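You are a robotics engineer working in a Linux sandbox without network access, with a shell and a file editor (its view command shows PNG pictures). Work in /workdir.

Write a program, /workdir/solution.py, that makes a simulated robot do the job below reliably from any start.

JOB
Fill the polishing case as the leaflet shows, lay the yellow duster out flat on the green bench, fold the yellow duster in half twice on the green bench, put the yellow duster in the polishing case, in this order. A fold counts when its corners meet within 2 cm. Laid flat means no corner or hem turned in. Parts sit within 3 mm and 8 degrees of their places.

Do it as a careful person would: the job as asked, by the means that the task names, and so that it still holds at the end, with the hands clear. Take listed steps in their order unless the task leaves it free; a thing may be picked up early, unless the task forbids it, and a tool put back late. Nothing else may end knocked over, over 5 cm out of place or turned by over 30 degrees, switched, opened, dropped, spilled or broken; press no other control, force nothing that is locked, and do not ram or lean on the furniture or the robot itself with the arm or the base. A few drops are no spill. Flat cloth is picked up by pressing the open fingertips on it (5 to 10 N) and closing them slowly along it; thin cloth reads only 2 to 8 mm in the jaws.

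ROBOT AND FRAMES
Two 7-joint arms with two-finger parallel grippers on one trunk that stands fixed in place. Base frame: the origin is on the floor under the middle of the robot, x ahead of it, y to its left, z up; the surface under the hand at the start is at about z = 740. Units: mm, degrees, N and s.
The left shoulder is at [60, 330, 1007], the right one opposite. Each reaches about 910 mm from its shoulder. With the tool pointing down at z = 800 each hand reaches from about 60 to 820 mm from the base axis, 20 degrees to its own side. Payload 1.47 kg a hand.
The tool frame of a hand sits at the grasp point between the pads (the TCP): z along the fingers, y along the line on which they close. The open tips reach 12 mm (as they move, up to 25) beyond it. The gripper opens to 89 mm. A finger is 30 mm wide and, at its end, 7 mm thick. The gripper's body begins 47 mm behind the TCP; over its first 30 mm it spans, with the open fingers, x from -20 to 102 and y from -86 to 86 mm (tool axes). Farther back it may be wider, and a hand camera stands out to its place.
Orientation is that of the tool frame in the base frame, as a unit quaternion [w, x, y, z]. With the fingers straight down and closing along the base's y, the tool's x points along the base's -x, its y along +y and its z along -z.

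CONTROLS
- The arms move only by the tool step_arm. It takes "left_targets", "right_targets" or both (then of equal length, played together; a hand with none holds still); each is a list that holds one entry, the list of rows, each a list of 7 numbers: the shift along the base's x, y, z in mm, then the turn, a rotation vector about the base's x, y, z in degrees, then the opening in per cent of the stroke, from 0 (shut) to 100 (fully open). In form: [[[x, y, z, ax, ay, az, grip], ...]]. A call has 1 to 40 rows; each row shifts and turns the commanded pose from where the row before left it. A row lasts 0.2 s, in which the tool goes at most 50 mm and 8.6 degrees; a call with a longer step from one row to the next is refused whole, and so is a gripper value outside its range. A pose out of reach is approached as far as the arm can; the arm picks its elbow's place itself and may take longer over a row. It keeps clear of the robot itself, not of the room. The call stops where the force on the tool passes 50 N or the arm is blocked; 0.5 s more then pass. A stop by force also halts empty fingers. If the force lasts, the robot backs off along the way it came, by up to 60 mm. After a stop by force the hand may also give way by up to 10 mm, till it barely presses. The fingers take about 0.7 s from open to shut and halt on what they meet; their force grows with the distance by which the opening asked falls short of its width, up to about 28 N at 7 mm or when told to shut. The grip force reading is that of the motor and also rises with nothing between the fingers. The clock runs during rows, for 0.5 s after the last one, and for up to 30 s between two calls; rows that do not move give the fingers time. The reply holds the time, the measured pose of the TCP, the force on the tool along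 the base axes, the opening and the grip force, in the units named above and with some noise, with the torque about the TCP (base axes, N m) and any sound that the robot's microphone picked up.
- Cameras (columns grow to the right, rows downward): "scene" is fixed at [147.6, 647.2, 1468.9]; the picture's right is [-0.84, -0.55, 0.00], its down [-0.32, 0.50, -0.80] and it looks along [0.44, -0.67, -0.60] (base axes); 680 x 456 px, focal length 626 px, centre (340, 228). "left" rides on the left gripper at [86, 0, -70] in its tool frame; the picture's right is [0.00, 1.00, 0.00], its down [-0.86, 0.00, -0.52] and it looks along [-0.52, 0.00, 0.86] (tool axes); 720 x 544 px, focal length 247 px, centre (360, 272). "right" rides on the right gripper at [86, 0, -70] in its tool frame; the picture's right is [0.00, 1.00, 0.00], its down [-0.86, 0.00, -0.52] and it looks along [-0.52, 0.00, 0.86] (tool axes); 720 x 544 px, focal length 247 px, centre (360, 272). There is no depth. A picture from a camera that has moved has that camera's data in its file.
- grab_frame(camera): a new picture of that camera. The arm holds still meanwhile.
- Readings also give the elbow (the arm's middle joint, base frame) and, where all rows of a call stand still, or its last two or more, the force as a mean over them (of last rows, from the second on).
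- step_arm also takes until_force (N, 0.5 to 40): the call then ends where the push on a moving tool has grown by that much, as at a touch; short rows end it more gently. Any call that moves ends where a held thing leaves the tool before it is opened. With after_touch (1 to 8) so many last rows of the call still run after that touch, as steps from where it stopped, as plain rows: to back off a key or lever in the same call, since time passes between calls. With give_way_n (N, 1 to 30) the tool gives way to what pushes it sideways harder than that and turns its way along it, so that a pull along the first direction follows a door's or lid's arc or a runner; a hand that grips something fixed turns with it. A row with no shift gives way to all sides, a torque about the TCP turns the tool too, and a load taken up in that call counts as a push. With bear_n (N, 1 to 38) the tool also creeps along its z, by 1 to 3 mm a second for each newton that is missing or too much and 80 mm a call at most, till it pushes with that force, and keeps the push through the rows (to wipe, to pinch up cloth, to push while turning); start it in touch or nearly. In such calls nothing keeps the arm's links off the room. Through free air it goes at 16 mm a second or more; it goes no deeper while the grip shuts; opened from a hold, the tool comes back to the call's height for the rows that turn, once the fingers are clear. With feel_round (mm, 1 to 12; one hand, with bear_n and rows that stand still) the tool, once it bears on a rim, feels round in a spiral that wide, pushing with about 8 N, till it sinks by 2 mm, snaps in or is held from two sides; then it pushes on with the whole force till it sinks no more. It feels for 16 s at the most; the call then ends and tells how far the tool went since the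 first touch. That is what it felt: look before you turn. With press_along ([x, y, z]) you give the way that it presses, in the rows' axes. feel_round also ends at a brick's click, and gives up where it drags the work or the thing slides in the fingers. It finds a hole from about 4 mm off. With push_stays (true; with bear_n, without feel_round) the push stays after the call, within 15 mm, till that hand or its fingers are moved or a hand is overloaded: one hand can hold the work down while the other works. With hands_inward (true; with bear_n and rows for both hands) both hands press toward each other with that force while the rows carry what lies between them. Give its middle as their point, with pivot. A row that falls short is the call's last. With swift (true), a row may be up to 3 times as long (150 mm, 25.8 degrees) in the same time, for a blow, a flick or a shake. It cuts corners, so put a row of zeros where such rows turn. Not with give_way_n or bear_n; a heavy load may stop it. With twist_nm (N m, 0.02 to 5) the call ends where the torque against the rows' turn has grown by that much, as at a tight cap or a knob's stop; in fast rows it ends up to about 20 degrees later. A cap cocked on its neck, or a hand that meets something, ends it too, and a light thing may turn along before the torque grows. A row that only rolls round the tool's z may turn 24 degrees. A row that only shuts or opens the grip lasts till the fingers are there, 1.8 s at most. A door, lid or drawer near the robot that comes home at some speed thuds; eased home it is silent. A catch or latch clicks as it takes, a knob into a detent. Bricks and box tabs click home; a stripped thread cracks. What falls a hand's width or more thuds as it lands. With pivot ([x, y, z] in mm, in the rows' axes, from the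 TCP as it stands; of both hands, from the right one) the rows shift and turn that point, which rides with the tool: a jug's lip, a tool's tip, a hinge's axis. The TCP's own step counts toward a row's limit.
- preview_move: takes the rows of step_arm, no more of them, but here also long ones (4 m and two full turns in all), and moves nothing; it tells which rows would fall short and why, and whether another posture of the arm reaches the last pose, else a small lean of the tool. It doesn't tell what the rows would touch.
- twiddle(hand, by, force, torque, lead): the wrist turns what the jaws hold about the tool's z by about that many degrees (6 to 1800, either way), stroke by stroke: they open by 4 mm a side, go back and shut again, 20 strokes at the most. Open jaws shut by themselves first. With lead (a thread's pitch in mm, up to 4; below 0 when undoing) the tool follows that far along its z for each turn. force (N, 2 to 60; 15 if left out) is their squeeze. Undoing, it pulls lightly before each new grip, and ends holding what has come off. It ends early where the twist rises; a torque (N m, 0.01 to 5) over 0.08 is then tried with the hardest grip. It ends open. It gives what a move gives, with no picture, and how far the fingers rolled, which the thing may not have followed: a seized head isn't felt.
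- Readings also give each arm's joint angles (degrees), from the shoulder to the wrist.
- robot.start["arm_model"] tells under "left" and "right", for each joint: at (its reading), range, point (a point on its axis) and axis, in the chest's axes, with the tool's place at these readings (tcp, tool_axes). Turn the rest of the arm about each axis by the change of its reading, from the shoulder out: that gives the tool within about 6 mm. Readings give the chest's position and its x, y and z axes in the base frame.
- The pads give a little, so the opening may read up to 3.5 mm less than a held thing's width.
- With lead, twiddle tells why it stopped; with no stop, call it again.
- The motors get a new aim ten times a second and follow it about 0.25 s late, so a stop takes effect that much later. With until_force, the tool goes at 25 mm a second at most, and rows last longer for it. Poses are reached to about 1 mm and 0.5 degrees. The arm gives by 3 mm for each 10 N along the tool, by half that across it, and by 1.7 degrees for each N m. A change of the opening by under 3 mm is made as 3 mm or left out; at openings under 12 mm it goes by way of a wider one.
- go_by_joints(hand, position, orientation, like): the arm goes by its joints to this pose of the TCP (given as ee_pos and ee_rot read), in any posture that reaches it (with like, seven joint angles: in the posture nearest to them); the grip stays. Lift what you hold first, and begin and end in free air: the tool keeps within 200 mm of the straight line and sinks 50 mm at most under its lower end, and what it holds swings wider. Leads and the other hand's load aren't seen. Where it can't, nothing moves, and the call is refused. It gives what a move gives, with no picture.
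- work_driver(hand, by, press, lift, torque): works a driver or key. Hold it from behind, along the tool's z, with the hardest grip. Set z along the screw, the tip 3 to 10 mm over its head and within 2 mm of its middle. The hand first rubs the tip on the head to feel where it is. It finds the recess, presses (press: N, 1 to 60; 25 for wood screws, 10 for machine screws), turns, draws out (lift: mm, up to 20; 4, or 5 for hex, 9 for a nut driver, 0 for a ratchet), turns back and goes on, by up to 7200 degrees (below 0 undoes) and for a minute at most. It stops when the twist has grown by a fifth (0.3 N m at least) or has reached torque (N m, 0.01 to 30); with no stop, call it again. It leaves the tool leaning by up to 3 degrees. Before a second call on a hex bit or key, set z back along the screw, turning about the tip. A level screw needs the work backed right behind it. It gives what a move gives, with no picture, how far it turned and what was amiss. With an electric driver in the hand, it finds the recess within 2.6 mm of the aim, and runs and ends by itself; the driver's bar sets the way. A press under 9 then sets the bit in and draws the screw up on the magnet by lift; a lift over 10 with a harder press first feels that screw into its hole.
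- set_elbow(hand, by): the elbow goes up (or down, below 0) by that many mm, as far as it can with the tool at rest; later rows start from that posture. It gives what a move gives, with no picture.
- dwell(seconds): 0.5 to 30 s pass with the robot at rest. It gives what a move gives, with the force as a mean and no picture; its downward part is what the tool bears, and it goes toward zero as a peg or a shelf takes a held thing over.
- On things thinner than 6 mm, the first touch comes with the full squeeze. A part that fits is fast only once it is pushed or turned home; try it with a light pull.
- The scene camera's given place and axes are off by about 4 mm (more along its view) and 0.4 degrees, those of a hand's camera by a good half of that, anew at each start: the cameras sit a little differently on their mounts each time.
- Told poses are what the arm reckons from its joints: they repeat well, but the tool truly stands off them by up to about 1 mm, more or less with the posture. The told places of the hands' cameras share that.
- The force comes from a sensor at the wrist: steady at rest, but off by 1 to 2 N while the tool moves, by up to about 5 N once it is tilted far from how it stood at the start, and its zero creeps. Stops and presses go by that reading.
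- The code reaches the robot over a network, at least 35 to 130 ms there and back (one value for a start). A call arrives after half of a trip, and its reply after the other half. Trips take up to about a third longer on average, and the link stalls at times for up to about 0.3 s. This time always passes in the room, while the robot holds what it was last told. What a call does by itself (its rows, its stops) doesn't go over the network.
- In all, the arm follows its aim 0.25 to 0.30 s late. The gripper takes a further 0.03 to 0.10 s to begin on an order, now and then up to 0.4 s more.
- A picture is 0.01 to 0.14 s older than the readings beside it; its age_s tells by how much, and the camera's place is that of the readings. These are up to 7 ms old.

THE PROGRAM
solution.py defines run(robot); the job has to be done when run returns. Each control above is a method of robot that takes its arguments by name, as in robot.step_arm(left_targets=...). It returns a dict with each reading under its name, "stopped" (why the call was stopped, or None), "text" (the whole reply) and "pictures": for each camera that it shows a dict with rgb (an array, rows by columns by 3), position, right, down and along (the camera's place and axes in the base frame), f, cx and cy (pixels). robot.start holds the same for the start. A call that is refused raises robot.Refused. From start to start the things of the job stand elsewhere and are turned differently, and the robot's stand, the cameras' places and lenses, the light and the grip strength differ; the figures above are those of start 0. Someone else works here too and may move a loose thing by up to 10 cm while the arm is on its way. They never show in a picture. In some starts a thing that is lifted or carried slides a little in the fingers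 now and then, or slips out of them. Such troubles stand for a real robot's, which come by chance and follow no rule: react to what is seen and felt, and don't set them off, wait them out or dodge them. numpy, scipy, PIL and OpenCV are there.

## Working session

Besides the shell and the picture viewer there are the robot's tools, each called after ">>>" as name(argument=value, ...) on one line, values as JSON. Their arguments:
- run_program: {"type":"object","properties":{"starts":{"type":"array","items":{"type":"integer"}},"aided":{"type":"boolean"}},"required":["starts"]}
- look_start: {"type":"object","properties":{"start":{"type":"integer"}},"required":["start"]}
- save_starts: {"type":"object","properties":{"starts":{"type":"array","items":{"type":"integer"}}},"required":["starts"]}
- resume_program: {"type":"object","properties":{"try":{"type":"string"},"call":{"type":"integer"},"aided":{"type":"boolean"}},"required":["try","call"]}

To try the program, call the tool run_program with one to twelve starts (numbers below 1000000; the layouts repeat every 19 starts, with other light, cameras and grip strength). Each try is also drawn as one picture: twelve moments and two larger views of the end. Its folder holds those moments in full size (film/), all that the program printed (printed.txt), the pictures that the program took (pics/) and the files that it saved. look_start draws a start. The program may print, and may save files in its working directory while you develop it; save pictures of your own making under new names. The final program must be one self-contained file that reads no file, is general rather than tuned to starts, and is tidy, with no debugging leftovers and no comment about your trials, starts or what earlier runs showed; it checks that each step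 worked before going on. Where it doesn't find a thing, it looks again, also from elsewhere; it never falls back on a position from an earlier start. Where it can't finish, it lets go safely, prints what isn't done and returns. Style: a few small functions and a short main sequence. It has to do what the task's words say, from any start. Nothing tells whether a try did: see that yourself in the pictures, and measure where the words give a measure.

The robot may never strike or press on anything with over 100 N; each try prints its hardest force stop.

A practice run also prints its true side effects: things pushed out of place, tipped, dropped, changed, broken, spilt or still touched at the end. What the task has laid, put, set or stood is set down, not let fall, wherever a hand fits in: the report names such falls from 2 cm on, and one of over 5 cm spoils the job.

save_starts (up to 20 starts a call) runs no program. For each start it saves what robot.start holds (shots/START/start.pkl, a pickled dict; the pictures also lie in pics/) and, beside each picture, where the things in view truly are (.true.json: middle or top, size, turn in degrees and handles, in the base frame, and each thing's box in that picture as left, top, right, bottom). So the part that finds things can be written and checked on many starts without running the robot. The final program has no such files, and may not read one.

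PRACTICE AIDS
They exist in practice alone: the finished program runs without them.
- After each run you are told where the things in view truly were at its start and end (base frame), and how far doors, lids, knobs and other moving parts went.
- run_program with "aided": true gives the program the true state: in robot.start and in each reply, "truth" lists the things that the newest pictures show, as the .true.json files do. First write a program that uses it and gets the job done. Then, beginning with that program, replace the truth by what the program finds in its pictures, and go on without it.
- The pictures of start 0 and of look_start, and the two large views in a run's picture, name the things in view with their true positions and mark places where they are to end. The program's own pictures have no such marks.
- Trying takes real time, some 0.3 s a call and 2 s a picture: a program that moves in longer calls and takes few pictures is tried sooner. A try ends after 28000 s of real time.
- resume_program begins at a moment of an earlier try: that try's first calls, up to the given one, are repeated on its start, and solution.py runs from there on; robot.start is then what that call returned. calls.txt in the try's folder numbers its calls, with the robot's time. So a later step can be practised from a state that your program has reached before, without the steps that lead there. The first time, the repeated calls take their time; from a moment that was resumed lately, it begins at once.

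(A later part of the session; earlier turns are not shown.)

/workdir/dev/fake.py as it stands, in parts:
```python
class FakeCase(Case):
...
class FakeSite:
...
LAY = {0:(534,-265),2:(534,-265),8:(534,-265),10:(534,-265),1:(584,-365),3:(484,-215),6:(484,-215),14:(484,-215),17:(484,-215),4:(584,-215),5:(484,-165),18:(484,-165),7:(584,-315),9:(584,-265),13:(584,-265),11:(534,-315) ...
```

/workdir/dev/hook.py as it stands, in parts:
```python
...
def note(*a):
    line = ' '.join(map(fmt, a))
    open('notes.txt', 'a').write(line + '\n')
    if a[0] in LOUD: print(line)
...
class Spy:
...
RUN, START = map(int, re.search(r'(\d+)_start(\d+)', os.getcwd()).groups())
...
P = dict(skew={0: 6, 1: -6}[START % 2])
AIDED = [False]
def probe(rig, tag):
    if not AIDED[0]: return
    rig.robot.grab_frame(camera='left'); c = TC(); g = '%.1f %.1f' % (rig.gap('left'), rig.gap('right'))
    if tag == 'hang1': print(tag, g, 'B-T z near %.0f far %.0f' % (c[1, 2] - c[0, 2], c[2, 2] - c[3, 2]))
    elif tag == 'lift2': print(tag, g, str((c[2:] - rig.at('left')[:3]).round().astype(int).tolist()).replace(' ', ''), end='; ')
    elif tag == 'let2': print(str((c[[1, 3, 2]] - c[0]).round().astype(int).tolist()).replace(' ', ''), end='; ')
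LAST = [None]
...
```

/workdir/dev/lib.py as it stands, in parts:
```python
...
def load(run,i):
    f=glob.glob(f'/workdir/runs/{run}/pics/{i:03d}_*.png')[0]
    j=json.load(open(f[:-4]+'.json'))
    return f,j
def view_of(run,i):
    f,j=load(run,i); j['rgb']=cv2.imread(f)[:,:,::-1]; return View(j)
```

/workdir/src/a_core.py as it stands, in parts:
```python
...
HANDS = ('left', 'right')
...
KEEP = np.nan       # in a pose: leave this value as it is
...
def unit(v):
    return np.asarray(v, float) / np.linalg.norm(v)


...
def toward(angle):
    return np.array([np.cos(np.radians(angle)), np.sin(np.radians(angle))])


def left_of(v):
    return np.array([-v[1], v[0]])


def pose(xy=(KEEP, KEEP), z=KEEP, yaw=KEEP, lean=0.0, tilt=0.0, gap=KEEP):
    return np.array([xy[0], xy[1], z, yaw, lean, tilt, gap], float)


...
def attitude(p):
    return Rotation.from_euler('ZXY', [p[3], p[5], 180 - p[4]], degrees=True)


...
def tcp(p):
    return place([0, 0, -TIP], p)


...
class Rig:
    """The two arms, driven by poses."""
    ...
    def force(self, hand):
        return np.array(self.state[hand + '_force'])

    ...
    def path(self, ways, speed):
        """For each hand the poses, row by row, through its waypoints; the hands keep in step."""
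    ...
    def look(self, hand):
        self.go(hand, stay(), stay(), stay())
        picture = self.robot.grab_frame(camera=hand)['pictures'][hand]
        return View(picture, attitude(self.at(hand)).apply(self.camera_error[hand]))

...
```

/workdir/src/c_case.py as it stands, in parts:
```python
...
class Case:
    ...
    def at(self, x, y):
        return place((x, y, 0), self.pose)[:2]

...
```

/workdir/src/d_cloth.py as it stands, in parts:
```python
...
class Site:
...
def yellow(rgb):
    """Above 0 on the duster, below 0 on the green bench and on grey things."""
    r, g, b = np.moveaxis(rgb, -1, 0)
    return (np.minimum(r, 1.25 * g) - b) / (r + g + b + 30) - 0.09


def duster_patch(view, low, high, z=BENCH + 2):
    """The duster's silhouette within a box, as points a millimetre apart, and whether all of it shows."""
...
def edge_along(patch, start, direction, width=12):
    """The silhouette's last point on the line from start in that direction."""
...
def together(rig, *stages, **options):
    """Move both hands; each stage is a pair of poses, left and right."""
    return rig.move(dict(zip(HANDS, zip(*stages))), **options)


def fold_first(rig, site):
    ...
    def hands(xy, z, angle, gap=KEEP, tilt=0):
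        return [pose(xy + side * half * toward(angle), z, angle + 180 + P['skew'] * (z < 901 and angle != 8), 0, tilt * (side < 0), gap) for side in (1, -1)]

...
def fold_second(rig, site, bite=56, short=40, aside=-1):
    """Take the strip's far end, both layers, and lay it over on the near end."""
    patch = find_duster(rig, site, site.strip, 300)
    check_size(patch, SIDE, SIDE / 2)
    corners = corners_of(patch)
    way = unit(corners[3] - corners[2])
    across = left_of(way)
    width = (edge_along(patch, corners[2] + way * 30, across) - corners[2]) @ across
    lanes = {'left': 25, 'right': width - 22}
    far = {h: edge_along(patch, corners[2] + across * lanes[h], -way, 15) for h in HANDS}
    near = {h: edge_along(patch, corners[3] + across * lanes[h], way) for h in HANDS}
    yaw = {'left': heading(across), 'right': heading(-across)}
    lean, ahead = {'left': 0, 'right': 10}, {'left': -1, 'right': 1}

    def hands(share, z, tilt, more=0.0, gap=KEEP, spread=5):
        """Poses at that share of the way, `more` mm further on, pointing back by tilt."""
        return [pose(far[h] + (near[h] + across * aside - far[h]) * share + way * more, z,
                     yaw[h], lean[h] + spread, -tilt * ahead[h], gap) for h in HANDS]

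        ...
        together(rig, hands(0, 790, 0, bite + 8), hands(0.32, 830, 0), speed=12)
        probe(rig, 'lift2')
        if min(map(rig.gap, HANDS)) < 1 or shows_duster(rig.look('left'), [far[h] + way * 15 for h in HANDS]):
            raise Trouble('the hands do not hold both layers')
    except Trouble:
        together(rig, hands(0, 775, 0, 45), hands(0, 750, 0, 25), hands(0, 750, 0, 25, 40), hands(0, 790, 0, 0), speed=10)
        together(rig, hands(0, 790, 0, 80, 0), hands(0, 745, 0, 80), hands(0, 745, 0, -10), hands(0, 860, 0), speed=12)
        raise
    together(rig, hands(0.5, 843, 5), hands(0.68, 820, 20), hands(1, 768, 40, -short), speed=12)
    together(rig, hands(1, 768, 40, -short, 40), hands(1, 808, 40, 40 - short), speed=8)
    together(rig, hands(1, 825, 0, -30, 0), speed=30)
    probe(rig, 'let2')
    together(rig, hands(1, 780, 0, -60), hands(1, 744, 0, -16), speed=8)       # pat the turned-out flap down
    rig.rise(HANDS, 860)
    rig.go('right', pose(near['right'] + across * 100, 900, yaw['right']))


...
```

```bash
cd /workdir; cat src/b_see.py src/c_case.py
```

```text
# ---------------------------------------------------------------- seeing

def tint(view, name):
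    """A picture that runs from 0 to 1 as the view takes on that colour."""
    r, g, b = np.moveaxis(np.log(cv2.GaussianBlur(view.rgb, (0, 0), 0.7) + 4), -1, 0)
    score = {'red': (r - g - 0.45) / 0.3,
             'blue': (b - g - 0.05) / 0.3,
             'white': (b - 4.5 - 1.5 * np.maximum(r - b - 0.1, 0) - 2 * np.maximum(g - r, 0)) / 0.8,
             'brown': (r - g - 0.12) / 0.15,
             'green': (g - r) / 0.12}[name]
    return np.clip(score, 0, 1)


def box(x, y, size, middle=(0, 0)):
    """Distance outside a rectangle; below 0 within it."""
    return np.maximum(np.abs(x - middle[0]) - size[0] / 2, np.abs(y - middle[1]) - size[1] / 2)


def ring(inner, outer):
    return lambda x, y: np.abs(np.hypot(x, y) - (inner + outer) / 2) - (outer - inner) / 2


def match(view, marks, reach, points, yaws):
    """Where on a level grid the marks, a shape for each colour, stand out most: (contrast, pose)."""
    step = points[1, 0, 0] - points[0, 0, 0]
    pictures = {colour: view.sample(tint(view, colour), points) for colour in marks}
    span = step * np.arange(-(reach // step), reach // step + 1)
    x, y = np.meshgrid(span, span, indexing='ij')
    found = []
    for yaw in yaws:
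        (c, s), contrast = toward(yaw), 1.0
        for colour, shape in marks.items():
            distance = shape(-c * x - s * y, c * y - s * x)
            body, border = distance < 0, (distance > 0) & (distance < 3 + 2 * step)
            contrast = np.minimum(contrast, cv2.filter2D(pictures[colour], -1, body / body.sum() - border / border.sum()))
        best = np.unravel_index(contrast.argmax(), contrast.shape)
        found.append((contrast[best], pose(points[best], points[best][2], yaw)))
    return max(found, key=lambda f: f[0])


def loop(*corners):
    """A closed outline as points 3 mm apart."""
    ends = zip(corners, corners[1:] + corners[:1])
    sides = [np.linspace(a, b, int(np.linalg.norm(np.subtract(b, a)) / 3), endpoint=False) for a, b in ends]
    return np.vstack(sides + [corners[:1]])


def rectangle(size, middle=(0, 0), z=0):
    return loop(*[(middle[0] + i * size[0] / 2, middle[1] + j * size[1] / 2, z)
                  for i, j in ((1, 1), (-1, 1), (-1, -1), (1, -1))])


def circle(radius):
    return np.insert(radius * toward(np.linspace(0, 360, 49)).T, 2, 0, axis=1)


def fit(views, outlines, start, spans):
    """The pose, within about spans of start, that lays the outlines on the views' edges: (their strength, pose)."""
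    pieces = np.vstack([np.stack([o[:-1], o[1:]], 1) for o in outlines]).reshape(-1, 3)
    slopes = [np.gradient(cv2.GaussianBlur(np.sqrt(v.rgb), (0, 0), 1.0), axis=(1, 0)) for v in views]
    moves = np.eye(len(spans), 7)[np.nonzero(spans)] * np.pad(spans, (0, 7 - len(spans)))

    def misfit(amounts):
        points, total = place(pieces, start + amounts @ moves), 0.0
        for view, slope in zip(views, slopes):
            ends = view.pixels(points).reshape(-1, 2, 2)
            run, middle = ends[:, 1] - ends[:, 0], ends.mean(1)[None].astype(np.float32)
            run /= np.linalg.norm(run, axis=1, keepdims=True) + 1e-9
            gx, gy = (cv2.remap(g, middle, None, cv2.INTER_LINEAR)[0] for g in slope)
            total -= np.sqrt(np.linalg.norm(gx * run[:, 1:] - gy * run[:, :1], axis=1) + 0.05).mean()
        return total

    trials = np.random.default_rng(0).triangular(-1, 0, 1, (2000, len(moves)))
    simplex = np.eye(len(moves) + 1, len(moves), -1) / 6
    fits = [optimize.minimize(misfit, t, method='Nelder-Mead', options=dict(initial_simplex=t + simplex, xatol=0.005))
            for t in sorted(trials, key=misfit)[:12]]
    best = min(fits, key=lambda f: f.fun)
    return -best.fun / len(views), start + best.x @ moves

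# ---------------------------------------------------------------- the case and its parts

RIM, INLAY = 784.0, 774.0       # heights of the case's rim and of the inlay on which the parts stand
PLACES = {'blue': (4.5, 98), 'red': (-36, 98), 'white': (-76.5, 98), 'wheel': (62, 98)}
CASE = [rectangle((208, 300)), rectangle((196, 90), (0, 99)), rectangle((196, 192), (0, -48)),
        *[rectangle((32, 40), PLACES[name], -3) for name in ('blue', 'red', 'white')]]
UPRIGHT, WHEEL = (22, 30, 62), (54, 54, 20)
BAR_SIZES = [UPRIGHT, (62, 30, 22), (62, 22, 30)]
LEVELS = BENCH, BENCH + 12, INLAY, INLAY + 16       # bench, board, inlay, the sockets' tops
OVER = 880.0                    # fingertips at this height carry a part clear over the others


class Case:
    """The case's pose (x away from the robot, y to the right) and the x of the bench's front edge."""

    def __init__(self, rig):
        self.find(rig)
        spot = self.at(*PLACES['red'])
        one, other = (fit([rig.look_from('right', spot, OVER, yaw)], CASE, self.pose, (12, 12, 10, 2))[1] for yaw in (270, 90))
        rig.calibrate('right', 270, one[:2], other[:2], (one[2] + other[2]) / 2 - RIM)
        self.pose = pose((one[:2] + other[:2]) / 2, RIM, other[3])
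        note('calibrated', one, other, rig.camera_error['right'])

    def at(self, x, y):
        return place((x, y, 0), self.pose)[:2]

    def find(self, rig):
        def wood(x, y):
            return np.maximum(box(x, y, (208, 300)), -box(x, y, (196, 90), (0, 99)))

        for xy in (560, -270), (640, -350), (480, -100), (560, -500):
            view = rig.look_from('right', xy, 1120, 180)
            contrast, self.pose = match(view, {'brown': wood}, 200, grid((200, -750), (850, 200), RIM, 3), range(140, 221, 2))
            lane = grid(self.pose[:2] + (-400, 170), self.pose[:2] + (-100, 380), BENCH)
            beyond = np.median(view.sample(tint(view, 'green'), lane), axis=1) < 0.4
            note('case', contrast, self.pose)
            if contrast > 0.4 and beyond.any():
                self.front = lane[beyond][:, 0, 0].max()
                return
        raise Trouble('the case is not to be seen')

    def measure(self, view):
        """Take the case's pose anew from a close picture. False if the case is not about where it was."""
        strength, found = fit([view], CASE, self.pose, (8, 8, 3, 2))
        note('measure', strength, found, found - self.pose)
        if strength > 0.55:
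            self.pose = pose(found, RIM, found[3])
        return strength > 0.55


class Part:
    """A bar or the wheel; its pose is that of its top face's middle."""

    def __init__(self, name, size, where):
        self.name, self.size, self.pose = name, size, where
        self.upright = size in (UPRIGHT, WHEEL)

    def top(self):
        if self.name == 'wheel':
            return [circle(27), circle(13.5)]
        return [rectangle(np.subtract(self.size[:2], 0.4))]

    def seat(self, case):
        return pose(case.at(*PLACES[self.name]), INLAY + self.size[2], case.pose[3])

    def seated(self, case):
        off = self.pose - self.seat(case)
        return self.upright and np.linalg.norm(off[:2]) < 3.5 and abs(off[2]) < 7


def sight(view, name, low, high, step):
    """The likeliest place of a part within a box: (contrast, part)."""
    found = []
    for size, base in itertools.product([WHEEL] if name == 'wheel' else BAR_SIZES, LEVELS):
        if name == 'wheel':
            marks, yaws = {'white': ring(13.5, 27), 'brown': ring(6.5, 13.5)}, [180]
        else:
            marks, yaws = {name: lambda x, y: box(x, y, size)}, range(90, 270, 10)
        contrast, where = match(view, marks, 44, grid(low, high, base + size[2], step), yaws)
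        found.append((contrast, Part(name, size, where)))
    return max(found, key=lambda f: f[0] - 0.1 * f[1].upright)      # a lying bar's end looks like an upright one


def inspect(rig, case, name, xy):
    """Measure a part from straight above; None if it is not near xy."""
    low, high = np.maximum(xy - 65, (case.front + 8, -np.inf)), xy + 65
    for _ in range(3):
        view = rig.look_from('right', xy, OVER, 90)
        contrast, part = sight(view, name, low, high, 1)
        off, xy = np.linalg.norm(part.pose[:2] - xy), part.pose[:2]
        note('inspect', name, contrast, off, part.size)
        if contrast < 0.4:
            break
        if off < 9 and name == 'wheel':
            views = [view, rig.look_from('right', xy - (0, 80), OVER, 90)]
            _, top = fit(views, part.top(), part.pose, (5, 5, 16, 0, 28, 28))
            slant = (place((0, 0, 10), top) - top[:3])[:2]
            part.upright = np.linalg.norm(slant) < 1.2
            part.pose = pose(top[:2] + slant * (not part.upright), top[2], heading(slant))
            return part
        if off < 9 and contrast > 0.6:
            _, part.pose = fit([view], part.top(), part.pose, (3, 3, 16, 8))
            return part
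    return None


def survey(rig, case, names):
    """Look over the bench, from one place after another, until all these parts are found."""
    parts, y = {}, case.pose[1]
    for camera in (20, -230), (20, 20), (230, -200), (230, 60), (20, -420), (20, 220):
        view = rig.look_from('right', (case.front + camera[0], y + camera[1]), 1040, 90)
        low, high = (case.front + 8, y + camera[1] - 110), (min(case.pose[0] + 98, case.front + camera[0] + 150), y + camera[1] + 230)
        for name in [n for n in names if n not in parts]:
            contrast, part = sight(view, name, low, high, 2)
            note('survey', name, contrast, part.pose)
            part = contrast > 0.3 and inspect(rig, case, name, part.pose[:2])
            if part:
                parts[name] = part
        if len(parts) == len(names):
            return parts
    raise Trouble(f'not to be seen: {", ".join(n for n in names if n not in parts)}')


def best_grip(part, others, case):
    """The grip with room round the fingers: the hand's pose, and whether the part can go in when held so."""
    around = np.vstack([place(np.vstack(CASE), case.pose)] + [place(p.top()[0], p.pose) for p in others if p is not part])
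    grips = []
    for spin in range(0, 360, 180 if not part.upright else 15 if part.name == 'wheel' else 90):
        width = part.size[1 if spin % 180 == 0 else 0]
        hold = offset(part.pose, (0, 0, min(26, 0.65 * part.size[2])), spin, width + 12)
        x, y, z = attitude(hold).inv().apply(around - hold[:3]).T
        room = np.max([np.abs(x) - 15, np.abs(y) - hold[6] / 2 - 7 + 0.35 * z, z], axis=0).min()
        roll = abs((hold[3] - heading(hold[:2] - SHOULDER['right'])) % 360 - 180)
        ready = part.upright and width == part.size[1]
        if roll < 155:
            grips.append((min(room, 8) + 7 * ready - roll / 100, hold, ready))
    return max(grips, key=lambda g: g[0])[1:]


def take(rig, hold):
    """Come in along the fingers, grip and lift. Returns the hand's pose at the grip."""
    near = offset(hold, (0, 0, -34), gap=hold[6])
    rig.go('right', pose(near, OVER, near[3], gap=hold[6]), near, stay())
    if rig.go('right', hold, until_force=8):
        note('touched', rig.at('right') - hold)
        rig.go('right', offset(rig.at('right'), (0, 0, -2)))
    rig.go('right', stay(0), stay(), stay())
    gripped = rig.at('right')
    note('shut', rig.gap('right'))
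    if abs(rig.gap('right') - (hold[6] - 12)) > 7:
        release(rig)
        raise Trouble('the fingers did not shut on the part')
    rig.rise(['right'], OVER)
    if rig.gap('right') < 10:
        raise Trouble('the part has slipped')
    return gripped


def release(rig):
    rig.go('right', stay(rig.gap('right') + 12), stay())
    rig.rise(['right'], OVER)


def set_down(rig, spot, lean=0.0):
    """Lower what the hand holds till it touches the bench, and let go."""
    rig.rise(['right'], OVER)
    rig.go('right', pose(spot, OVER, 180, lean), pose(z=BENCH + 70, lean=lean), stay(), stay())
    rig.go('right', pose(z=BENCH + 3, lean=lean), until_force=4)
    note('set down', rig.at('right'))
    release(rig)


def stand_up(rig, spot, width):
    """Take the bar that lies at this spot slantwise by its near end, and swing it upright."""
    take(rig, pose(spot - (12, 0), BENCH + 14, 180, -50, gap=width + 12))
    set_down(rig, spot, 40)


def insert(rig, case, part, gripped):
    """Bring the held part over its place and push it home."""
    for _ in range(3):
        home = carried(gripped, part.pose, part.seat(case))
        rig.go('right', pose(home, OVER, *home[3:]))
        if case.measure(rig.look('right')):
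            break
        case.find(rig)
    note('held', held_error(rig, part, gripped), rig.gap('right'))
    home = carried(gripped, part.pose, part.seat(case))
    rig.go('right', pose(home, home[2] + (44 if part.name == 'wheel' else 28), *home[3:]), stay(), stay())
    rig.go('right', pose(home, home[2] - 9, *home[3:]), until_force=10)
    note('down', rig.at('right')[:3] - home[:3])
    if rig.at('right')[2] > home[2] + 6:
        rig.go('right', stay(), stay(), bear_n=12, feel_round=4)
        note('felt', rig.at('right')[:3] - home[:3])
    if rig.at('right')[2] > home[2] + 6 or rig.gap('right') < 10:
        raise Trouble('the part does not go in')
    release(rig)


def fit_part(rig, case, parts, name):
    """Bring one part to its place; after each go, look where it is."""
    clearing = np.array([case.front + 130, case.pose[1] - 290])
    for _ in range(8):
        part = parts[name] = inspect(rig, case, name, parts[name].pose[:2]) or survey(rig, case, [name])[name]
        note(name, part.size, part.pose, part.pose[:3] - truth(name))
        if part.seated(case):
            return
        hold, ready = best_grip(part, parts.values(), case)
        note('grip', ready, hold)
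        part.pose[3] = hold[3]
        try:
            gripped = take(rig, hold)
            if ready:
                insert(rig, case, part, gripped)
                part.pose = part.seat(case)
            else:
                part.pose[:2] = clearing
                set_down(rig, clearing)
                if part.size not in (UPRIGHT, WHEEL):
                    stand_up(rig, clearing, part.size[1])
        except Trouble as e:
            note('TROUBLE', e)
            if rig.asked['right'] == 0 and rig.gap('right') > 10:
                part.pose[:2] = clearing
                set_down(rig, clearing)
            rig.rise(['right'], 940)
            rig.unwind('right', REST['right'])
    raise Trouble(f'the {name} part is not in its place')


def fill_case(rig, case):
    parts = survey(rig, case, PLACES)
    for name in [*PLACES] * 2:      # the second round finds what a later part has disturbed
        fit_part(rig, case, parts, name)
```

```bash
cd /workdir; for f in dev/hook.py dev/wrap.py dev/fake.py dev/x_full.py dev/x_c.py dev/x_2.py dev/b.sh dev/t.sh dev/pm.py dev/rp.py dev/lib.py dev/lr.py; do echo "## $f"; cat $f; done
```

```text
## dev/hook.py

import os, re
TRUTH = {}
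NAMES = {'blue': 'blue compound bar', 'red': 'red compound bar', 'white': 'white compound bar', 'wheel': 'hard buffing wheel'}
def fmt(a):
    if isinstance(a, np.ndarray): return str([round(float(v), 1) for v in a.ravel() if not np.isnan(v)])
    if isinstance(a, tuple): return ' '.join(map(fmt, a))
    if isinstance(a, (float, np.floating)): return '%.2f' % a
    return str(a)
QUIET = ()
def note(*a):
    line = ' '.join(map(fmt, a))
    open('notes.txt', 'a').write(line + '\n')
    if a[0] in LOUD: print(line)
LOUD = ('felt', 'touched', 'force stop', 'TROUBLE')
class Spy:
    def __init__(s, r): s.r = r
    def __getattr__(s, k): return getattr(s.r, k)
    n = 0
    def step_arm(s, **kw):
        rep = s.r.step_arm(**kw)
        import inspect as I
        names = [f.function for f in I.stack(0)[2:7] if f.function not in ('move', 'go', 'play', 'together', 'press', 'rise')]
        open('joints.txt', 'a').write('%.0f %s %s\n' % (rep['time_s'], names[0], ' | '.join('%s g%.1f %s' % (np.round(rep[h + '_ee_pos']).astype(int).tolist(), rep[h + '_finger_gap'], np.round(rep[h + '_joint angles']).astype(int).tolist()) for h in HANDS).replace(',', '') + ' ' + str(rep['stopped'] or '')))
        return rep
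    def grab_frame(s, **kw):
        rep = s.r.grab_frame(**kw)
        for t in rep.get('truth', []): TRUTH[t['name'], 'top' in t] = t
        return rep
def truth(name):
    t = TRUTH.get((NAMES[name], False))
    return np.full(3, np.nan) if t is None else np.array([*t['centre'][:2], t['foot_top_z'][1]])
def TC(): return np.array(TRUTH['yellow duster', False]['own_corners'], float)
def tc(tag, patch=None):
    if ('yellow duster', False) not in TRUTH: return
    c = TC(); sp = max(np.linalg.norm(a - b) for a in c for b in c)
    if tag == 'flat': s = 'seen-true %s area %.2f' % ((corners_of(patch) - c[:, :2]).round().astype(int).tolist(), len(patch) / 9e4)
    elif tag.startswith('fold1'):
        e = unit((c[2] + c[3] - c[0] - c[1])[:2]); f = lambda v: (round(v[:2] @ e), round(v[:2] @ left_of(e)))
        s = 'bottom-top near %s far %s len %.0f' % (f(c[1] - c[0]), f(c[2] - c[3]), np.linalg.norm(c[3] - c[0]))
    else: s = 'spread %.0f B1,T2,B2-T1 %s' % (sp, str((c[[1, 3, 2]] - c[0]).round().astype(int).tolist()).replace(' ', ''))
    print(tag, s)
RUN, START = map(int, re.search(r'(\d+)_start(\d+)', os.getcwd()).groups())
def report(rig, e):
    note('TROUBLE', e); print('TROUBLE', e, [rig.at(h).round().astype(int).tolist() for h in HANDS], [l[60:] for l in rig.state['text'].split('\n') if 'reach' in l])
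P = dict(skew={0: 6, 1: -6}[START % 2])
AIDED = [False]
def probe(rig, tag):
    if not AIDED[0]: return
    rig.robot.grab_frame(camera='left'); c = TC(); g = '%.1f %.1f' % (rig.gap('left'), rig.gap('right'))
    if tag == 'hang1': print(tag, g, 'B-T z near %.0f far %.0f' % (c[1, 2] - c[0, 2], c[2, 2] - c[3, 2]))
    elif tag == 'lift2': print(tag, g, str((c[2:] - rig.at('left')[:3]).round().astype(int).tolist()).replace(' ', ''), end='; ')
    elif tag == 'let2': print(str((c[[1, 3, 2]] - c[0]).round().astype(int).tolist()).replace(' ', ''), end='; ')
LAST = [None]
def delta(rig, tag):
    if not AIDED[0]: return
    rig.robot.grab_frame(camera='right'); c = TC(); d = np.vstack([c[[0, 3, 2]] - c[1], c[1]])[:, :2]
    if tag: print(tag, '%.1f %.1f' % (rig.gap('left'), rig.gap('right')), '|'.join('%d,%d' % tuple(v) for v in (d - LAST[0]).round()), end='; ')
    LAST[0] = d
def joints(rig, tag):
    note('joints', tag, *[np.array(rig.state[h + '_joint angles']).round() for h in HANDS])
def held_error(rig, part, gripped):
    t = TRUTH.get((NAMES[part.name], False))
    return t and (np.array(t['centre']) - place((0, 0, part.size[2] / 2), carried(part.pose, gripped, rig.at('right'))), t['tilt'])
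## dev/wrap.py
def wrap(name, after):
    f = globals()[name]
    def g(*a, **k):
        try: r = f(*a, **k)
        except Trouble as e:
            print('TROUBLE in', name, e); raise
        after(r, *a); return r
    globals()[name] = g
wrap('take', lambda r, *a: None); wrap('insert', lambda r, *a: None); wrap('set_down', lambda r, *a: print('set down', end='; '))
wrap('slide', lambda r, *a: print('s', end=''))
wrap('measure_flat', lambda r, *a: tc('flat', r))
_cs = check_size
def check_size(patch, length, width):
    print('size', np.round(sorted(cv2.minAreaRect(patch.astype(np.float32))[1])).tolist(), round(len(patch) / length / width, 2), end=' ')
    tc('fold1' if length > width else 'fold2'); _cs(patch, length, width)
wrap('pinch', lambda r, rig, *a: print('pinch %.1f %.1f' % (rig.gap('left'), rig.gap('right')), end='; '))
_ci = check_in_case
def check_in_case(rig, case):
    try: _ci(rig, case)
    finally: tc('case')
## dev/fake.py
class FakeCase(Case):
    def __init__(s, x, y): s.pose = pose((x, y), RIM, 180); s.front = x - 229
class FakeSite:
    def __init__(s, case):
        s.front, s.free_from = case.front, case.pose[1] + 165
        x = np.clip(case.front + 40, 285, 375)
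        s.corner = np.array([x, max(s.free_from + 30, -60)]); s.strip = np.array([max(x + 160, 475), max(s.free_from + 65, -25) + 75])
LAY = {0:(534,-265),2:(534,-265),8:(534,-265),10:(534,-265),1:(584,-365),3:(484,-215),6:(484,-215),14:(484,-215),17:(484,-215),4:(584,-215),5:(484,-165),18:(484,-165),7:(584,-315),9:(584,-265),13:(584,-265),11:(534,-315),15:(534,-315),12:(534,-165),16:(434,-265)}
## dev/x_full.py
_run = run
def run(robot):
    AIDED[0] = 'truth' in robot.start
    _run(Spy(robot))
## dev/x_c.py
def run(robot):
    rig = Rig(Spy(robot)); AIDED[0] = 'truth' in robot.start
    case = FakeCase(*LAY[START % 19]); site = FakeSite(case)
    try:
        for h in HANDS: rig.unwind(h, REST[h])
        attempt(fold_first, rig, site)
        attempt(fold_second, rig, site)
        check_size(find_duster(rig, site, site.strip - (70, 0), 300), 150, 150)
    except Trouble as e: report(rig, e)
## dev/x_2.py
def run(robot):
    rig = Rig(Spy(robot)); AIDED[0] = 'truth' in robot.start
    case = FakeCase(*LAY[START % 19]); site = FakeSite(case)
    try:
        attempt(fold_second, rig, site)
        check_size(find_duster(rig, site, site.strip - (70, 0), 300), 150, 150)
    except Trouble as e: report(rig, e)
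## dev/b.sh
#!/bin/bash
cd /workdir; cat src/a_core.py src/b_see.py src/c_case.py src/d_cloth.py src/e_main.py dev/hook.py dev/wrap.py dev/fake.py $@ > solution.py; python3 -m py_compile solution.py && ls -d runs/* | tail -1
## dev/t.sh
#!/bin/bash
# tidy build
cd /workdir; cat src/a_core.py src/b_see.py src/c_case.py src/d_cloth.py src/e_main.py | sed -E '/^\s*(note|probe|delta)\(/d; s/except Trouble as e:/except Trouble:/' > solution.py; python3 -m py_compile solution.py && ls -d runs/* | tail -1
## dev/pm.py
import cv2,glob,numpy as np,sys
d=sys.argv[1]; cols=int(sys.argv[2]); sc=float(sys.argv[3]); pick=eval(sys.argv[4]); crop=eval(sys.argv[5]) if len(sys.argv)>5 else (0,380,160,560)
ims=[]
for i in pick:
    f=glob.glob(f'runs/{d}/pics/{i:03d}_*.png')[0]; im=np.ascontiguousarray(cv2.imread(f)[crop[0]:crop[1],crop[2]:crop[3]]); im=cv2.resize(im,None,fx=sc,fy=sc,interpolation=cv2.INTER_AREA if sc<1 else cv2.INTER_CUBIC)
    cv2.putText(im,str(i),(5,14),0,0.5,(0,0,255),1); ims.append(im)
while len(ims)%cols: ims.append(ims[0]*0)
cv2.imwrite('dev/a.png',np.vstack([np.hstack(ims[i:i+cols]) for i in range(0,len(ims),cols)]))
## dev/rp.py
# rectified duster pictures: rp.py run:idx,... (idx counts back from the last picture)
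exec(open('/workdir/dev/lib.py').read())
ims=[]
for a in sys.argv[1].split(','):
    run,k=a.split(':'); run=run.replace('_','_start')
    fs=[f for f in sorted(glob.glob(f'/workdir/runs/{run}/pics/*.png')) if '/000_' not in f]
    i=int(fs[int(k)].split('/')[-1][:3]); v=view_of(run,i)
    p,_=duster_patch(v,v.origin[:2]-400,v.origin[:2]+400); c=(p.min(0)+p.max(0))/2; R=float(sys.argv[2]) if len(sys.argv)>2 else 105
    g=grid(c-R,c+R,742,2*R/400)[:400,:400]
    im=np.ascontiguousarray(v.sample(v.rgb,g)[::-1,::-1,::-1]).astype(np.uint8); cv2.putText(im,f'{run} {i}',(5,14),0,0.5,(0,0,255),1); ims.append(im)
cols=min(len(ims),3)
while len(ims)%cols: ims.append(ims[0]*0)
cv2.imwrite('/workdir/dev/a.png',np.vstack([np.hstack(ims[i:i+cols]) for i in range(0,len(ims),cols)]))
## dev/lib.py
import json,glob,numpy as np,cv2,sys
src=''.join(open('/workdir/src/%s.py'%f).read() for f in ('a_core','b_see','c_case','d_cloth'))
def note(*a): pass
exec(src)
def load(run,i):
    f=glob.glob(f'/workdir/runs/{run}/pics/{i:03d}_*.png')[0]
    j=json.load(open(f[:-4]+'.json'))
    return f,j
def view_of(run,i):
    f,j=load(run,i); j['rgb']=cv2.imread(f)[:,:,::-1]; return View(j)
## dev/lr.py
import cv2,glob,numpy as np,sys
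d=sys.argv[1]; n0,n1=int(sys.argv[2]),int(sys.argv[3]); rows=[]
for side in 'left','right':
    fs=[f for f in sorted(glob.glob(f'runs/{d}*/pics/*{side}.png')) if '/000_' not in f]
    if side=='left': fs=fs[:-1]
    ims=[]
    for f in fs[n0:n1 or None]:
        im=cv2.imread(f)[110:400,215:505][::-1]; im=im if side=='right' else im[:,::-1]
        ims.append(cv2.resize(im,None,fx=.75,fy=.75,interpolation=cv2.INTER_AREA))
    rows.append(np.hstack(ims))
cv2.imwrite('dev/a.png',np.vstack(rows))
```

```bash
cd /workdir; cp -r src dev/src_w7; python3 - <<'E'
s=open('src/d_cloth.py').read()
s=s.replace(" + P['skew'] * (z < 901 and angle != 8)","")
old=s[s.index("    together(rig, hands(0.5, 843, 5), hands(0.68, 820, 20), hands(1, 768, 40, -short), speed=12)"):s.index("    together(rig, hands(1, 768, 40, -short, 40)")]
new='''    probe(rig, 'b')
    together(rig, hands(0.5, 843, 5), hands(0.68, 820, 20), hands(0.76, 796, 30), speed=12)
    for hand in HANDS:      # the lower half may have slid meanwhile
        patch, _ = duster_patch(rig.look(hand), near[hand] - 70, near[hand] + 70)
        note('near', hand, edge_along(patch, near[hand], way) - near[hand], (edge_along(patch, near[hand] - way * 15, across * ahead[hand]) - near[hand]) @ across)
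        near[hand] = edge_along(patch, near[hand], way)
    probe(rig, 'b')
    together(rig, hands(1, 768, 40, -short), speed=12)
    probe(rig, 'b')
'''
s=s.replace(old,new)
s=s.replace("    way = unit(corners[3] - corners[2])\n    across = left_of(way)\n    width","    probe(rig, 'b0')\n    way = unit(corners[3] - corners[2])\n    across = left_of(way)\n    width")
open('src/d_cloth.py','w').write(s)
h=open('dev/hook.py').read()
h=h.replace("    elif tag == 'let2'","    elif tag == 'b0': LAST[0] = c\n    elif tag == 'b': print('b', str((c - LAST[0])[:2, :2].round().astype(int).tolist()).replace(' ', ''), end='; ')\n    elif tag == 'let2'")
h=h.replace("LOUD = ('felt',","LOUD = ('near', 'felt',")
open('dev/hook.py','w').write(h)
E
dev/b.sh dev/x_2.py
```

```text
runs/140_start54
```

>>> resume_program(try="134_start1", call=56, aided=true)

```text
start 1: the program ran to its end; ended at 161 s after 32 calls; force stops 0; side effects: none; picture: runs/141_start1/film.png
truly, at the start (base frame, mm): white compound bar middle [390.0, -189.0, 771.0], turned -172.0 degrees; red compound bar middle [431.0, -245.0, 783.0], turned -28.0 degrees; blue compound bar middle [379.0, -531.0, 771.0], turned -52.0 degrees; hard buffing wheel middle [423.0, -460.0, 762.0], turned -90.0 degrees; yellow duster middle [714.0, 233.0, 753.0], its own corners [[601.0, 157.0, 741.0], [819.0, 162.0, 741.0], [814.0, 319.0, 741.0], [613.0, 317.0, 741.0]], 40% lying open; green bench top [745.0, -292.0, 740.0], turned -90.0 degrees; polishing case top [584.0, -318.0, 758.0], turned -90.0 degrees; polishing case middle [584.0, -365.0, 779.0], turned -90.0 degrees; polishing board middle [542.0, -365.0, 746.0], turned -90.0 degrees
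truly, at the end (base frame, mm): white compound bar middle [390.0, -189.0, 771.0], turned -172.0 degrees; red compound bar middle [431.0, -245.0, 783.0], turned -28.0 degrees; blue compound bar middle [379.0, -531.0, 771.0], turned -52.0 degrees; hard buffing wheel middle [423.0, -460.0, 762.0], turned -90.0 degrees; yellow duster middle [448.0, 17.0, 744.0], its own corners [[369.0, 81.0, 742.0], [375.0, 75.0, 741.0], [369.0, 75.0, 745.0], [367.0, 81.0, 744.0]], 28% lying open; green bench top [745.0, -292.0, 740.0], turned -90.0 degrees; polishing case top [584.0, -318.0, 758.0], turned -90.0 degrees; polishing board middle [542.0, -365.0, 746.0], turned -90.0 degrees; polishing case middle [584.0, -365.0, 779.0], turned -90.0 degrees
size [161.0, 321.0] 1.03 fold1 bottom-top near (5, -8) far (6, -5) len 303
pinch 6.5 2.7; lift2 4.6 2.7 [[0,20,-2],[0,24,3]]; b [[-2,-2],[-1,-1]]; near left [-1.7, -0.2] -23.18
near right [-2.7, -0.3] 16.37
b [[-2,-2],[-1,-1]]; b [[-2,-2],[-2,-1]]; [[6,-6,-1],[-1,0,6],[3,-7,12]]; size [158.0, 162.0] 1.07 fold2 spread 10 B1,T2,B2-T1 [[6,-6,-1],[-2,0,2],[0,-6,3]]
```

```bash
cd /workdir; ls runs | grep -E "start(41|3|16|35)$"; d=$(ls -d runs/*_start41 | tail -1); cat $d/printed.txt; grep -n fold_first $d/joints.txt | tail -8
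```

```text
047_start3
078_start35
081_start35
082_start35
083_start35
084_start35
106_start35
140_start41
ssssssflat seen-true [[-1, 2], [0, 0], [0, 1], [2, 2]] area 0.99
pinch 2.4 3.2; TROUBLE the right hand did not get there: out of reach
sssssssssTROUBLE the duster does not lie flat
sssssssssTROUBLE the duster does not lie flat
sssssTROUBLE in slide the left hand did not get there: out of reach
TROUBLE the left hand did not get there: out of reach
TROUBLE the left hand did not get there: out of reach [[317, 257, 857, 270, -1, 0, 0], [318, -4, 859, 90, 0, 0, 0]] []
53:127 fold_first [451 274 924] g48.3 [7 -11 2 136 0 55 91] | [444 6 923] g48.1 [39 10 3 112 0 58 -41] 
57:143 fold_first [584 262 927] g2.4 [5 13 3 107 -1 60 17] | [321 223 925] g2.4 [61 29 5 84 -2 66 58] 
58:146 fold_first [617 35 782] g1.9 [23 44 7 86 -6 51 39] | [357 -11 788] g2.4 [36 9 8 143 54 22 -14] 
59:148 fold_first [618 34 782] g40.0 [23 44 7 85 -6 52 39] | [361 -6 790] g35.1 [40 10 5 142 57 22 -17] 
60:150 fold_first [619 19 843] g40.0 [24 40 7 80 -6 60 41] | [348 -33 825] g40.5 [40 0 1 146 32 29 8] 
```

>>> look_start(start=16)

```text
time_s: 0.0
left_ee_pos: [495.9, 114.2, 997.3]
left_ee_rot: [-0.001, 0.0, 1.0, 0.001]
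left_force: [0.0, 0.0, 0.0]
left_wrist_torque: [0.0, 0.0, 0.0]
left_finger_gap: 88.9
left_gripper_force: 0.1
left_joint angles: [14.1, 2.3, 12.5, 109.3, -0.6, 68.6, -153.2]
left_elbow: [117.9, 304.1, 1298.2]
right_ee_pos: [451.1, -326.8, 1064.4]
right_ee_rot: [0.0, 0.0, 1.0, 0.0]
right_force: [0.0, 0.0, 0.0]
right_wrist_torque: [0.0, 0.0, 0.0]
right_finger_gap: 88.9
right_gripper_force: 0.0
right_joint angles: [-67.2, -32.5, 51.7, 117.1, 25.1, 84.9, 157.4]
right_elbow: [48.1, -194.0, 1272.0]
chest position: [-0.0, -0.1, 1006.9]
chest axes: [[1.0, 0.0, 0.0], [0.0, 1.0, 0.0], [0.0, 0.0, 1.0]]
pictures: runs/142_start16/pics/000_scene.png, runs/142_start16/pics/000_right.png, runs/142_start16/pics/000_left.png
```

View /workdir/runs/142_start16/pics/000_scene.png

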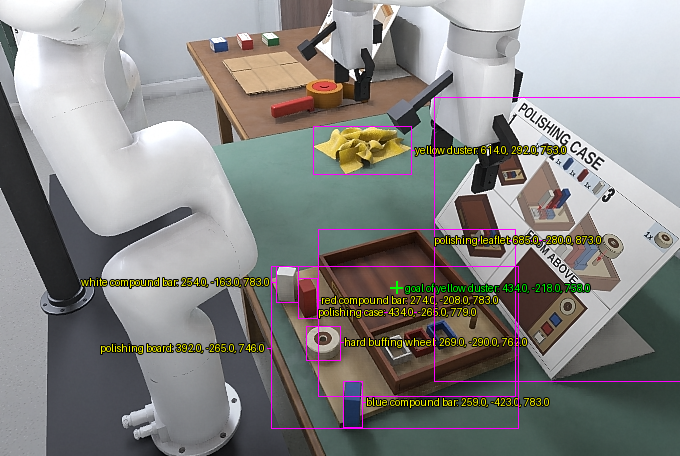

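```bash
cd /workdir; python3 - <<'E'
import pickle,glob,numpy as np
s=pickle.load(open(sorted(glob.glob('shots/*/start.pkl'))[0],'rb'))
m=s['arm_model']['right']
print(m.keys() if isinstance(m,dict) else type(m))
for k,v in m.items(): print(k,v)
E
grep -h fold_second runs/13[4-9]_start*/joints.txt | awk 'NR%6==4' | head -12
```

```text
dict_keys(['at', 'range', 'point', 'axis', 'slides', 'tcp', 'tool_axes'])
at [-72.92, -32.56, 52.86, 114.92, 25.32, 86.5, 153.41]
range [[-175.0, 175.0], [-116.0, 118.0], [-175.0, 175.0], [-3.0, 181.0], [-175.0, 175.0], [-95.0, 178.0], [-175.0, 175.0]]
point [[60.0, -330.0, 0.0], [60.0, -330.0, 0.0], [13.7, -179.3, 246.9], [61.5, -192.5, 264.0], [386.1, -317.2, 313.2], [386.1, -317.2, 313.2], [454.1, -351.3, 216.2]]
axis [[0.0, 0.0, 1.0], [0.9559, 0.2938, 0.0], [-0.1581, 0.5145, 0.8428], [0.3798, 0.8196, -0.429], [0.8932, -0.4455, -0.0603], [0.4462, 0.8949, -0.0023], [-0.0004, -0.0024, -1.0]]
slides [False, False, False, False, False, False, False]
tcp [454.0, -351.7, 66.4]
tool_axes [[-1.0, -0.0015, 0.0004], [-0.0015, 1.0, -0.0024], [-0.0004, -0.0024, -1.0]]
145 fold_second [396 61 786] g40.3 [125 41 -74 157 -18 -14 176] | [418 -54 786] g40.3 [30 23 18 158 24 -44 98] 
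161 fold_second [573 124 845] g4.3 [21 23 -1 108 7 47 113] | [594 9 843] g3.6 [23 36 6 90 14 50 102] 
181 fold_second [351 92 884] g0.0 [151 27 -114 142 31 54 113] | [401 -112 924] g0.0 [92 -17 -57 134 -17 57 129] 
137 fold_second [409 69 854] g0.0 [121 20 -86 135 34 46 107] | [434 -45 853] g0.0 [-15 9 48 133 12 35 106] 
138 fold_second [305 61 787] g39.6 [-26 -40 100 166 -2 -4 176] | [329 -51 786] g40.4 [103 24 -41 170 16 -43 132] 
147 fold_second [454 65 814] g0.0 [156 -23 -124 129 -26 38 147] | [430 -54 777] g2.3 [26 26 20 155 24 -45 95] 
165 fold_second [405 60 768] g0.0 [161 -24 -128 137 -33 28 156] | [425 -54 814] g0.0 [16 9 17 137 22 29 98] 
169 fold_second [359 96 825] g40.0 [149 35 -78 164 53 -6 119] | [423 -20 785] g2.3 [66 23 -16 153 20 -34 111] 
183 fold_second [396 97 768] g0.0 [94 20 -57 142 44 30 97] | [464 -7 813] g0.0 [62 21 -28 122 39 38 89] 
139 fold_second [470 68 842] g4.6 [38 6 -5 139 -27 18 153] | [492 -48 842] g2.3 [23 10 11 138 20 8 96] 
149 fold_second [364 55 826] g40.3 [147 38 -79 160 32 -2 137] | [386 -59 826] g40.3 [30 10 24 164 33 -38 96] 
```

```bash
cd /workdir; sed -n 68,76p runs/140_start41/calls.txt | cut -c1-200; cat > dev/x_p.py <<'E'
def run(robot):
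    rig = Rig(Spy(robot)); AIDED[0] = 'truth' in robot.start
    case = FakeCase(*LAY[START % 19]); site = FakeSite(case)
    print(rig.at('left').round(), rig.at('right').round())
    for lean, tilt, z, dy in (0, -25, 758, 0), (10, -25, 758, 0), (0, -15, 758, 0):
        across = -left_of(toward(8.0)); crease = site.strip + 75 * across
        ways = [pose(crease - across * s - 131 * toward(8.0), zz, 188, lean * t / -25, t * tilt / -25) for s, zz, t in ((230, 892, 0), (120, 870, 0), (30, 800, -20), (0, 758, -25), (-15, 820, -15))]
        p = rig.path({'right': ways}, 30)['right']
        rows = [[*(tcp(b) - tcp(a)), *(attitude(b) * attitude(a).inv()).as_rotvec(degrees=True), 0] for a, b in zip(p, p[1:])]
        print(lean, tilt, len(rows), robot.preview_move(right_targets=[np.array(rows).tolist()])['text'][:500])
E
dev/b.sh dev/x_p.py; grep -n "" runs/140_start41/calls.txt | grep -E " 14[0-9]\.[0-9]" | cut -c1-160
```

```text
68 129.8 s step_arm
69 137.7 s step_arm
70 143.1 s step_arm
71 146.3 s step_arm
72 147.6 s step_arm
73 149.6 s step_arm
74 151.6 s step_arm
75 153.1 s step_arm
76 154.3 s step_arm
runs/142_start16
70:70 143.1 s step_arm
71:71 146.3 s step_arm
72:72 147.6 s step_arm
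73:73 149.6 s step_arm
```

>>> resume_program(try="140_start41", call=70, aided=true)

```text
start 41: the program ran to its end; ended at 143 s after 3 calls; force stops 0; side effects: lk duster is still touched; picture: runs/143_start41/film.png
truly, at the start (base frame, mm): white compound bar middle [306.0, -245.0, 783.0], turned 136.0 degrees; red compound bar middle [339.0, -62.0, 783.0], turned -1.0 degrees; blue compound bar middle [295.0, -202.0, 783.0], turned -176.0 degrees; hard buffing wheel middle [306.0, -356.0, 762.0], turned 94.0 degrees; yellow duster middle [582.0, 388.0, 753.0], its own corners [[479.0, 299.0, 741.0], [695.0, 329.0, 741.0], [672.0, 485.0, 741.0], [472.0, 459.0, 741.0]], 40% lying open; green bench top [645.0, -142.0, 740.0], turned -90.0 degrees; polishing case top [484.0, -167.0, 758.0], turned -90.0 degrees; polishing case middle [484.0, -215.0, 779.0], turned -90.0 degrees; polishing board middle [442.0, -215.0, 746.0], turned -90.0 degrees; polishing leaflet middle [766.0, -93.0, 873.0], turned -91.0 degrees
truly, at the end (base frame, mm): white compound bar middle [306.0, -245.0, 783.0], turned 136.0 degrees; red compound bar middle [339.0, -62.0, 783.0], turned -1.0 degrees; blue compound bar middle [295.0, -202.0, 783.0], turned -176.0 degrees; hard buffing wheel middle [306.0, -356.0, 762.0], turned 94.0 degrees; yellow duster middle [447.0, 240.0, 841.0], its own corners [[288.0, 213.0, 774.0], [301.0, 213.0, 775.0], [597.0, 260.0, 770.0], [584.0, 267.0, 770.0]], 10% lying open; green bench top [645.0, -142.0, 740.0], turned -90.0 degrees; polishing case top [484.0, -167.0, 758.0], turned -90.0 degrees; polishing leaflet middle [766.0, -93.0, 873.0], turned -91.0 degrees; red tape gun middle [644.0, 629.0,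 769.0], turned 10.0 degrees
[584. 262. 903. 188.  -0.  -0.   2.] [321. 223. 901. 188.   0.  -0.   2.]
0 -25 14 every row is in reach
10 -25 14 every row is in reach
0 -15 14 every row is in reach
```

```bash
cd /workdir; cat > dev/x_p.py <<'E'
def run(robot):
    rig = Rig(Spy(robot)); AIDED[0] = 'truth' in robot.start
    case = FakeCase(*LAY[START % 19]); site = FakeSite(case)
    rig.asked = dict(left=0, right=0)
    def hands(xy, z, angle, gap=KEEP, tilt=0):
        return [pose(xy + side * 133 * toward(angle), z, angle + 180, 0, tilt * (side < 0), gap) for side in (1, -1)]
    angle = 8.; across = -left_of(toward(8.0)); crease = site.strip + 75 * across
    def show(): print([rig.at(h).round().astype(int).tolist() for h in HANDS], rig.force('right'), rig.state['text'].split('\n')[0][:400])
    try:
        together(rig, *[hands(crease - across * s, z, angle, tilt=tilt) for s, z, tilt in
                    ((230, 905, 0), (230, 892, 0), (120, 870, 0), (30, 800, -20), (0, 758, -25))], speed=30); show()
        together(rig, hands(crease, 758, angle, 40, -25), speed=15); show()
        together(rig, hands(crease + across * 15, 820, angle, tilt=-15), speed=30); show()
    except Trouble: show(); print(rig.state['text'])
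E
dev/b.sh dev/x_p.py
```

```text
runs/143_start41
```

>>> resume_program(try="140_start41", call=70, aided=true)

```text
start 41: the program ran to its end; ended at 150 s after 3 calls; force stops 0; side effects: none; picture: runs/144_start41/film.png
truly, at the start (base frame, mm): white compound bar middle [306.0, -245.0, 783.0], turned 136.0 degrees; red compound bar middle [339.0, -62.0, 783.0], turned -1.0 degrees; blue compound bar middle [295.0, -202.0, 783.0], turned -176.0 degrees; hard buffing wheel middle [306.0, -356.0, 762.0], turned 94.0 degrees; yellow duster middle [582.0, 388.0, 753.0], its own corners [[479.0, 299.0, 741.0], [695.0, 329.0, 741.0], [672.0, 485.0, 741.0], [472.0, 459.0, 741.0]], 40% lying open; green bench top [645.0, -142.0, 740.0], turned -90.0 degrees; polishing case top [484.0, -167.0, 758.0], turned -90.0 degrees; polishing case middle [484.0, -215.0, 779.0], turned -90.0 degrees; polishing board middle [442.0, -215.0, 746.0], turned -90.0 degrees; polishing leaflet middle [766.0, -93.0, 873.0], turned -91.0 degrees
truly, at the end (base frame, mm): white compound bar middle [306.0, -245.0, 783.0], turned 136.0 degrees; red compound bar middle [314.0, -92.0, 763.0], turned -48.0 degrees; blue compound bar middle [295.0, -202.0, 783.0], turned -176.0 degrees; yellow duster middle [472.0, 61.0, 743.0], its own corners [[302.0, 106.0, 742.0], [314.0, 97.0, 741.0], [608.0, 155.0, 741.0], [599.0, 155.0, 742.0]], 52% lying open; green bench top [645.0, -142.0, 740.0], turned -90.0 degrees; polishing leaflet middle [766.0, -93.0, 873.0], turned -91.0 degrees; polishing board middle [442.0, -215.0, 746.0], turned -90.0 degrees; polishing case middle [484.0, -215.0, 779.0], turned -90.0 degrees
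[[617, 34, 757, 188, 0, 0, 0], [356, -1, 765, 188, 0, -24, 0]] [-1.4  1.5 19.9] time_s: 146.2
[[617, 35, 758, 188, 0, 0, 40], [360, 4, 768, 189, -1, -24, 40]] [ 3.5  8.9 35.3] time_s: 147.6
[[619, 19, 820, 188, 0, 0, 40], [347, -25, 802, 187, 2, -17, 40]] [-0.4 -0.1 -0.1] time_s: 149.6
time_s: 149.6
left_ee_pos: [618.9, 18.8, 843.8]
left_ee_rot: [-0.004, 0.997, 0.072, 0.0]
left_force: [-0.7, 0.1, 0.6]
left_wrist_torque: [-0.01, -0.1, -0.01]
left_finger_gap: 40.0
left_gripper_force: 0.1
left_joint angles: [24.3, 40.6, 6.8, 79.6, -5.5, 60.4, 40.6]
left_elbow: [267.0, 229.1, 1195.0]
right_ee_pos: [348.0, -31.6, 824.9]
right_ee_rot: [-0.145, 0.987, 0.062, -0.022]
right_force: [-0.4, -0.1, -0.1]
right_wrist_torque: [0.02, -0.05, -0.03]
right_finger_gap: 40.5
right_gripper_force: 0.1
right_joint angles: [40.7, 0.2, 1.4, 145.7, 31.1, 29.0, 8.2]
right_elbow: [99.9, -293.9, 1300.1]
left joints allow a turn about the tool's z of: [240.0, -150.0]
right joints allow a turn about the tool's z of: [160.0, -180.0]
chest position: [0.2, -0.2, 1006.9]
chest axes: [[1.0, 0.0, 0.0], [0.0, 1.0, 0.0], [0.0, 0.0, 1.0]]
```

```bash
cd /workdir; ls -d runs/13[0-2]*; cat > /tmp/y.py <<'E'
exec(open('/workdir/dev/lib.py').read())
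import sys
ims=[]
for run in sys.argv[1:]:
    f=sorted(glob.glob(f'/workdir/runs/{run}/pics/*right.png'))[-1]; i=int(f.split('/')[-1][:3]); v=view_of(run,i)
    s=yellow(cv2.GaussianBlur(v.rgb,(0,0),0.7))[:330,160:560]
    col=np.zeros(s.shape+(3,),np.uint8); col[s>0]=(255,0,0); col[s>0.08]=(0,255,0); col[s>0.16]=(0,255,255); col[s>0.24]=(255,255,255)
    ims.append(np.vstack([v.rgb[:330,160:560,::-1].astype(np.uint8),col]))
cv2.imwrite('/workdir/dev/a.png',np.hstack(ims))
E
python3 /tmp/y.py $(cd runs; ls -d 132* 131_start54 130* | head -3)
```

```text
runs/130_start37
runs/131_start40
runs/131_start54
runs/132_start40
runs/132_start54
```

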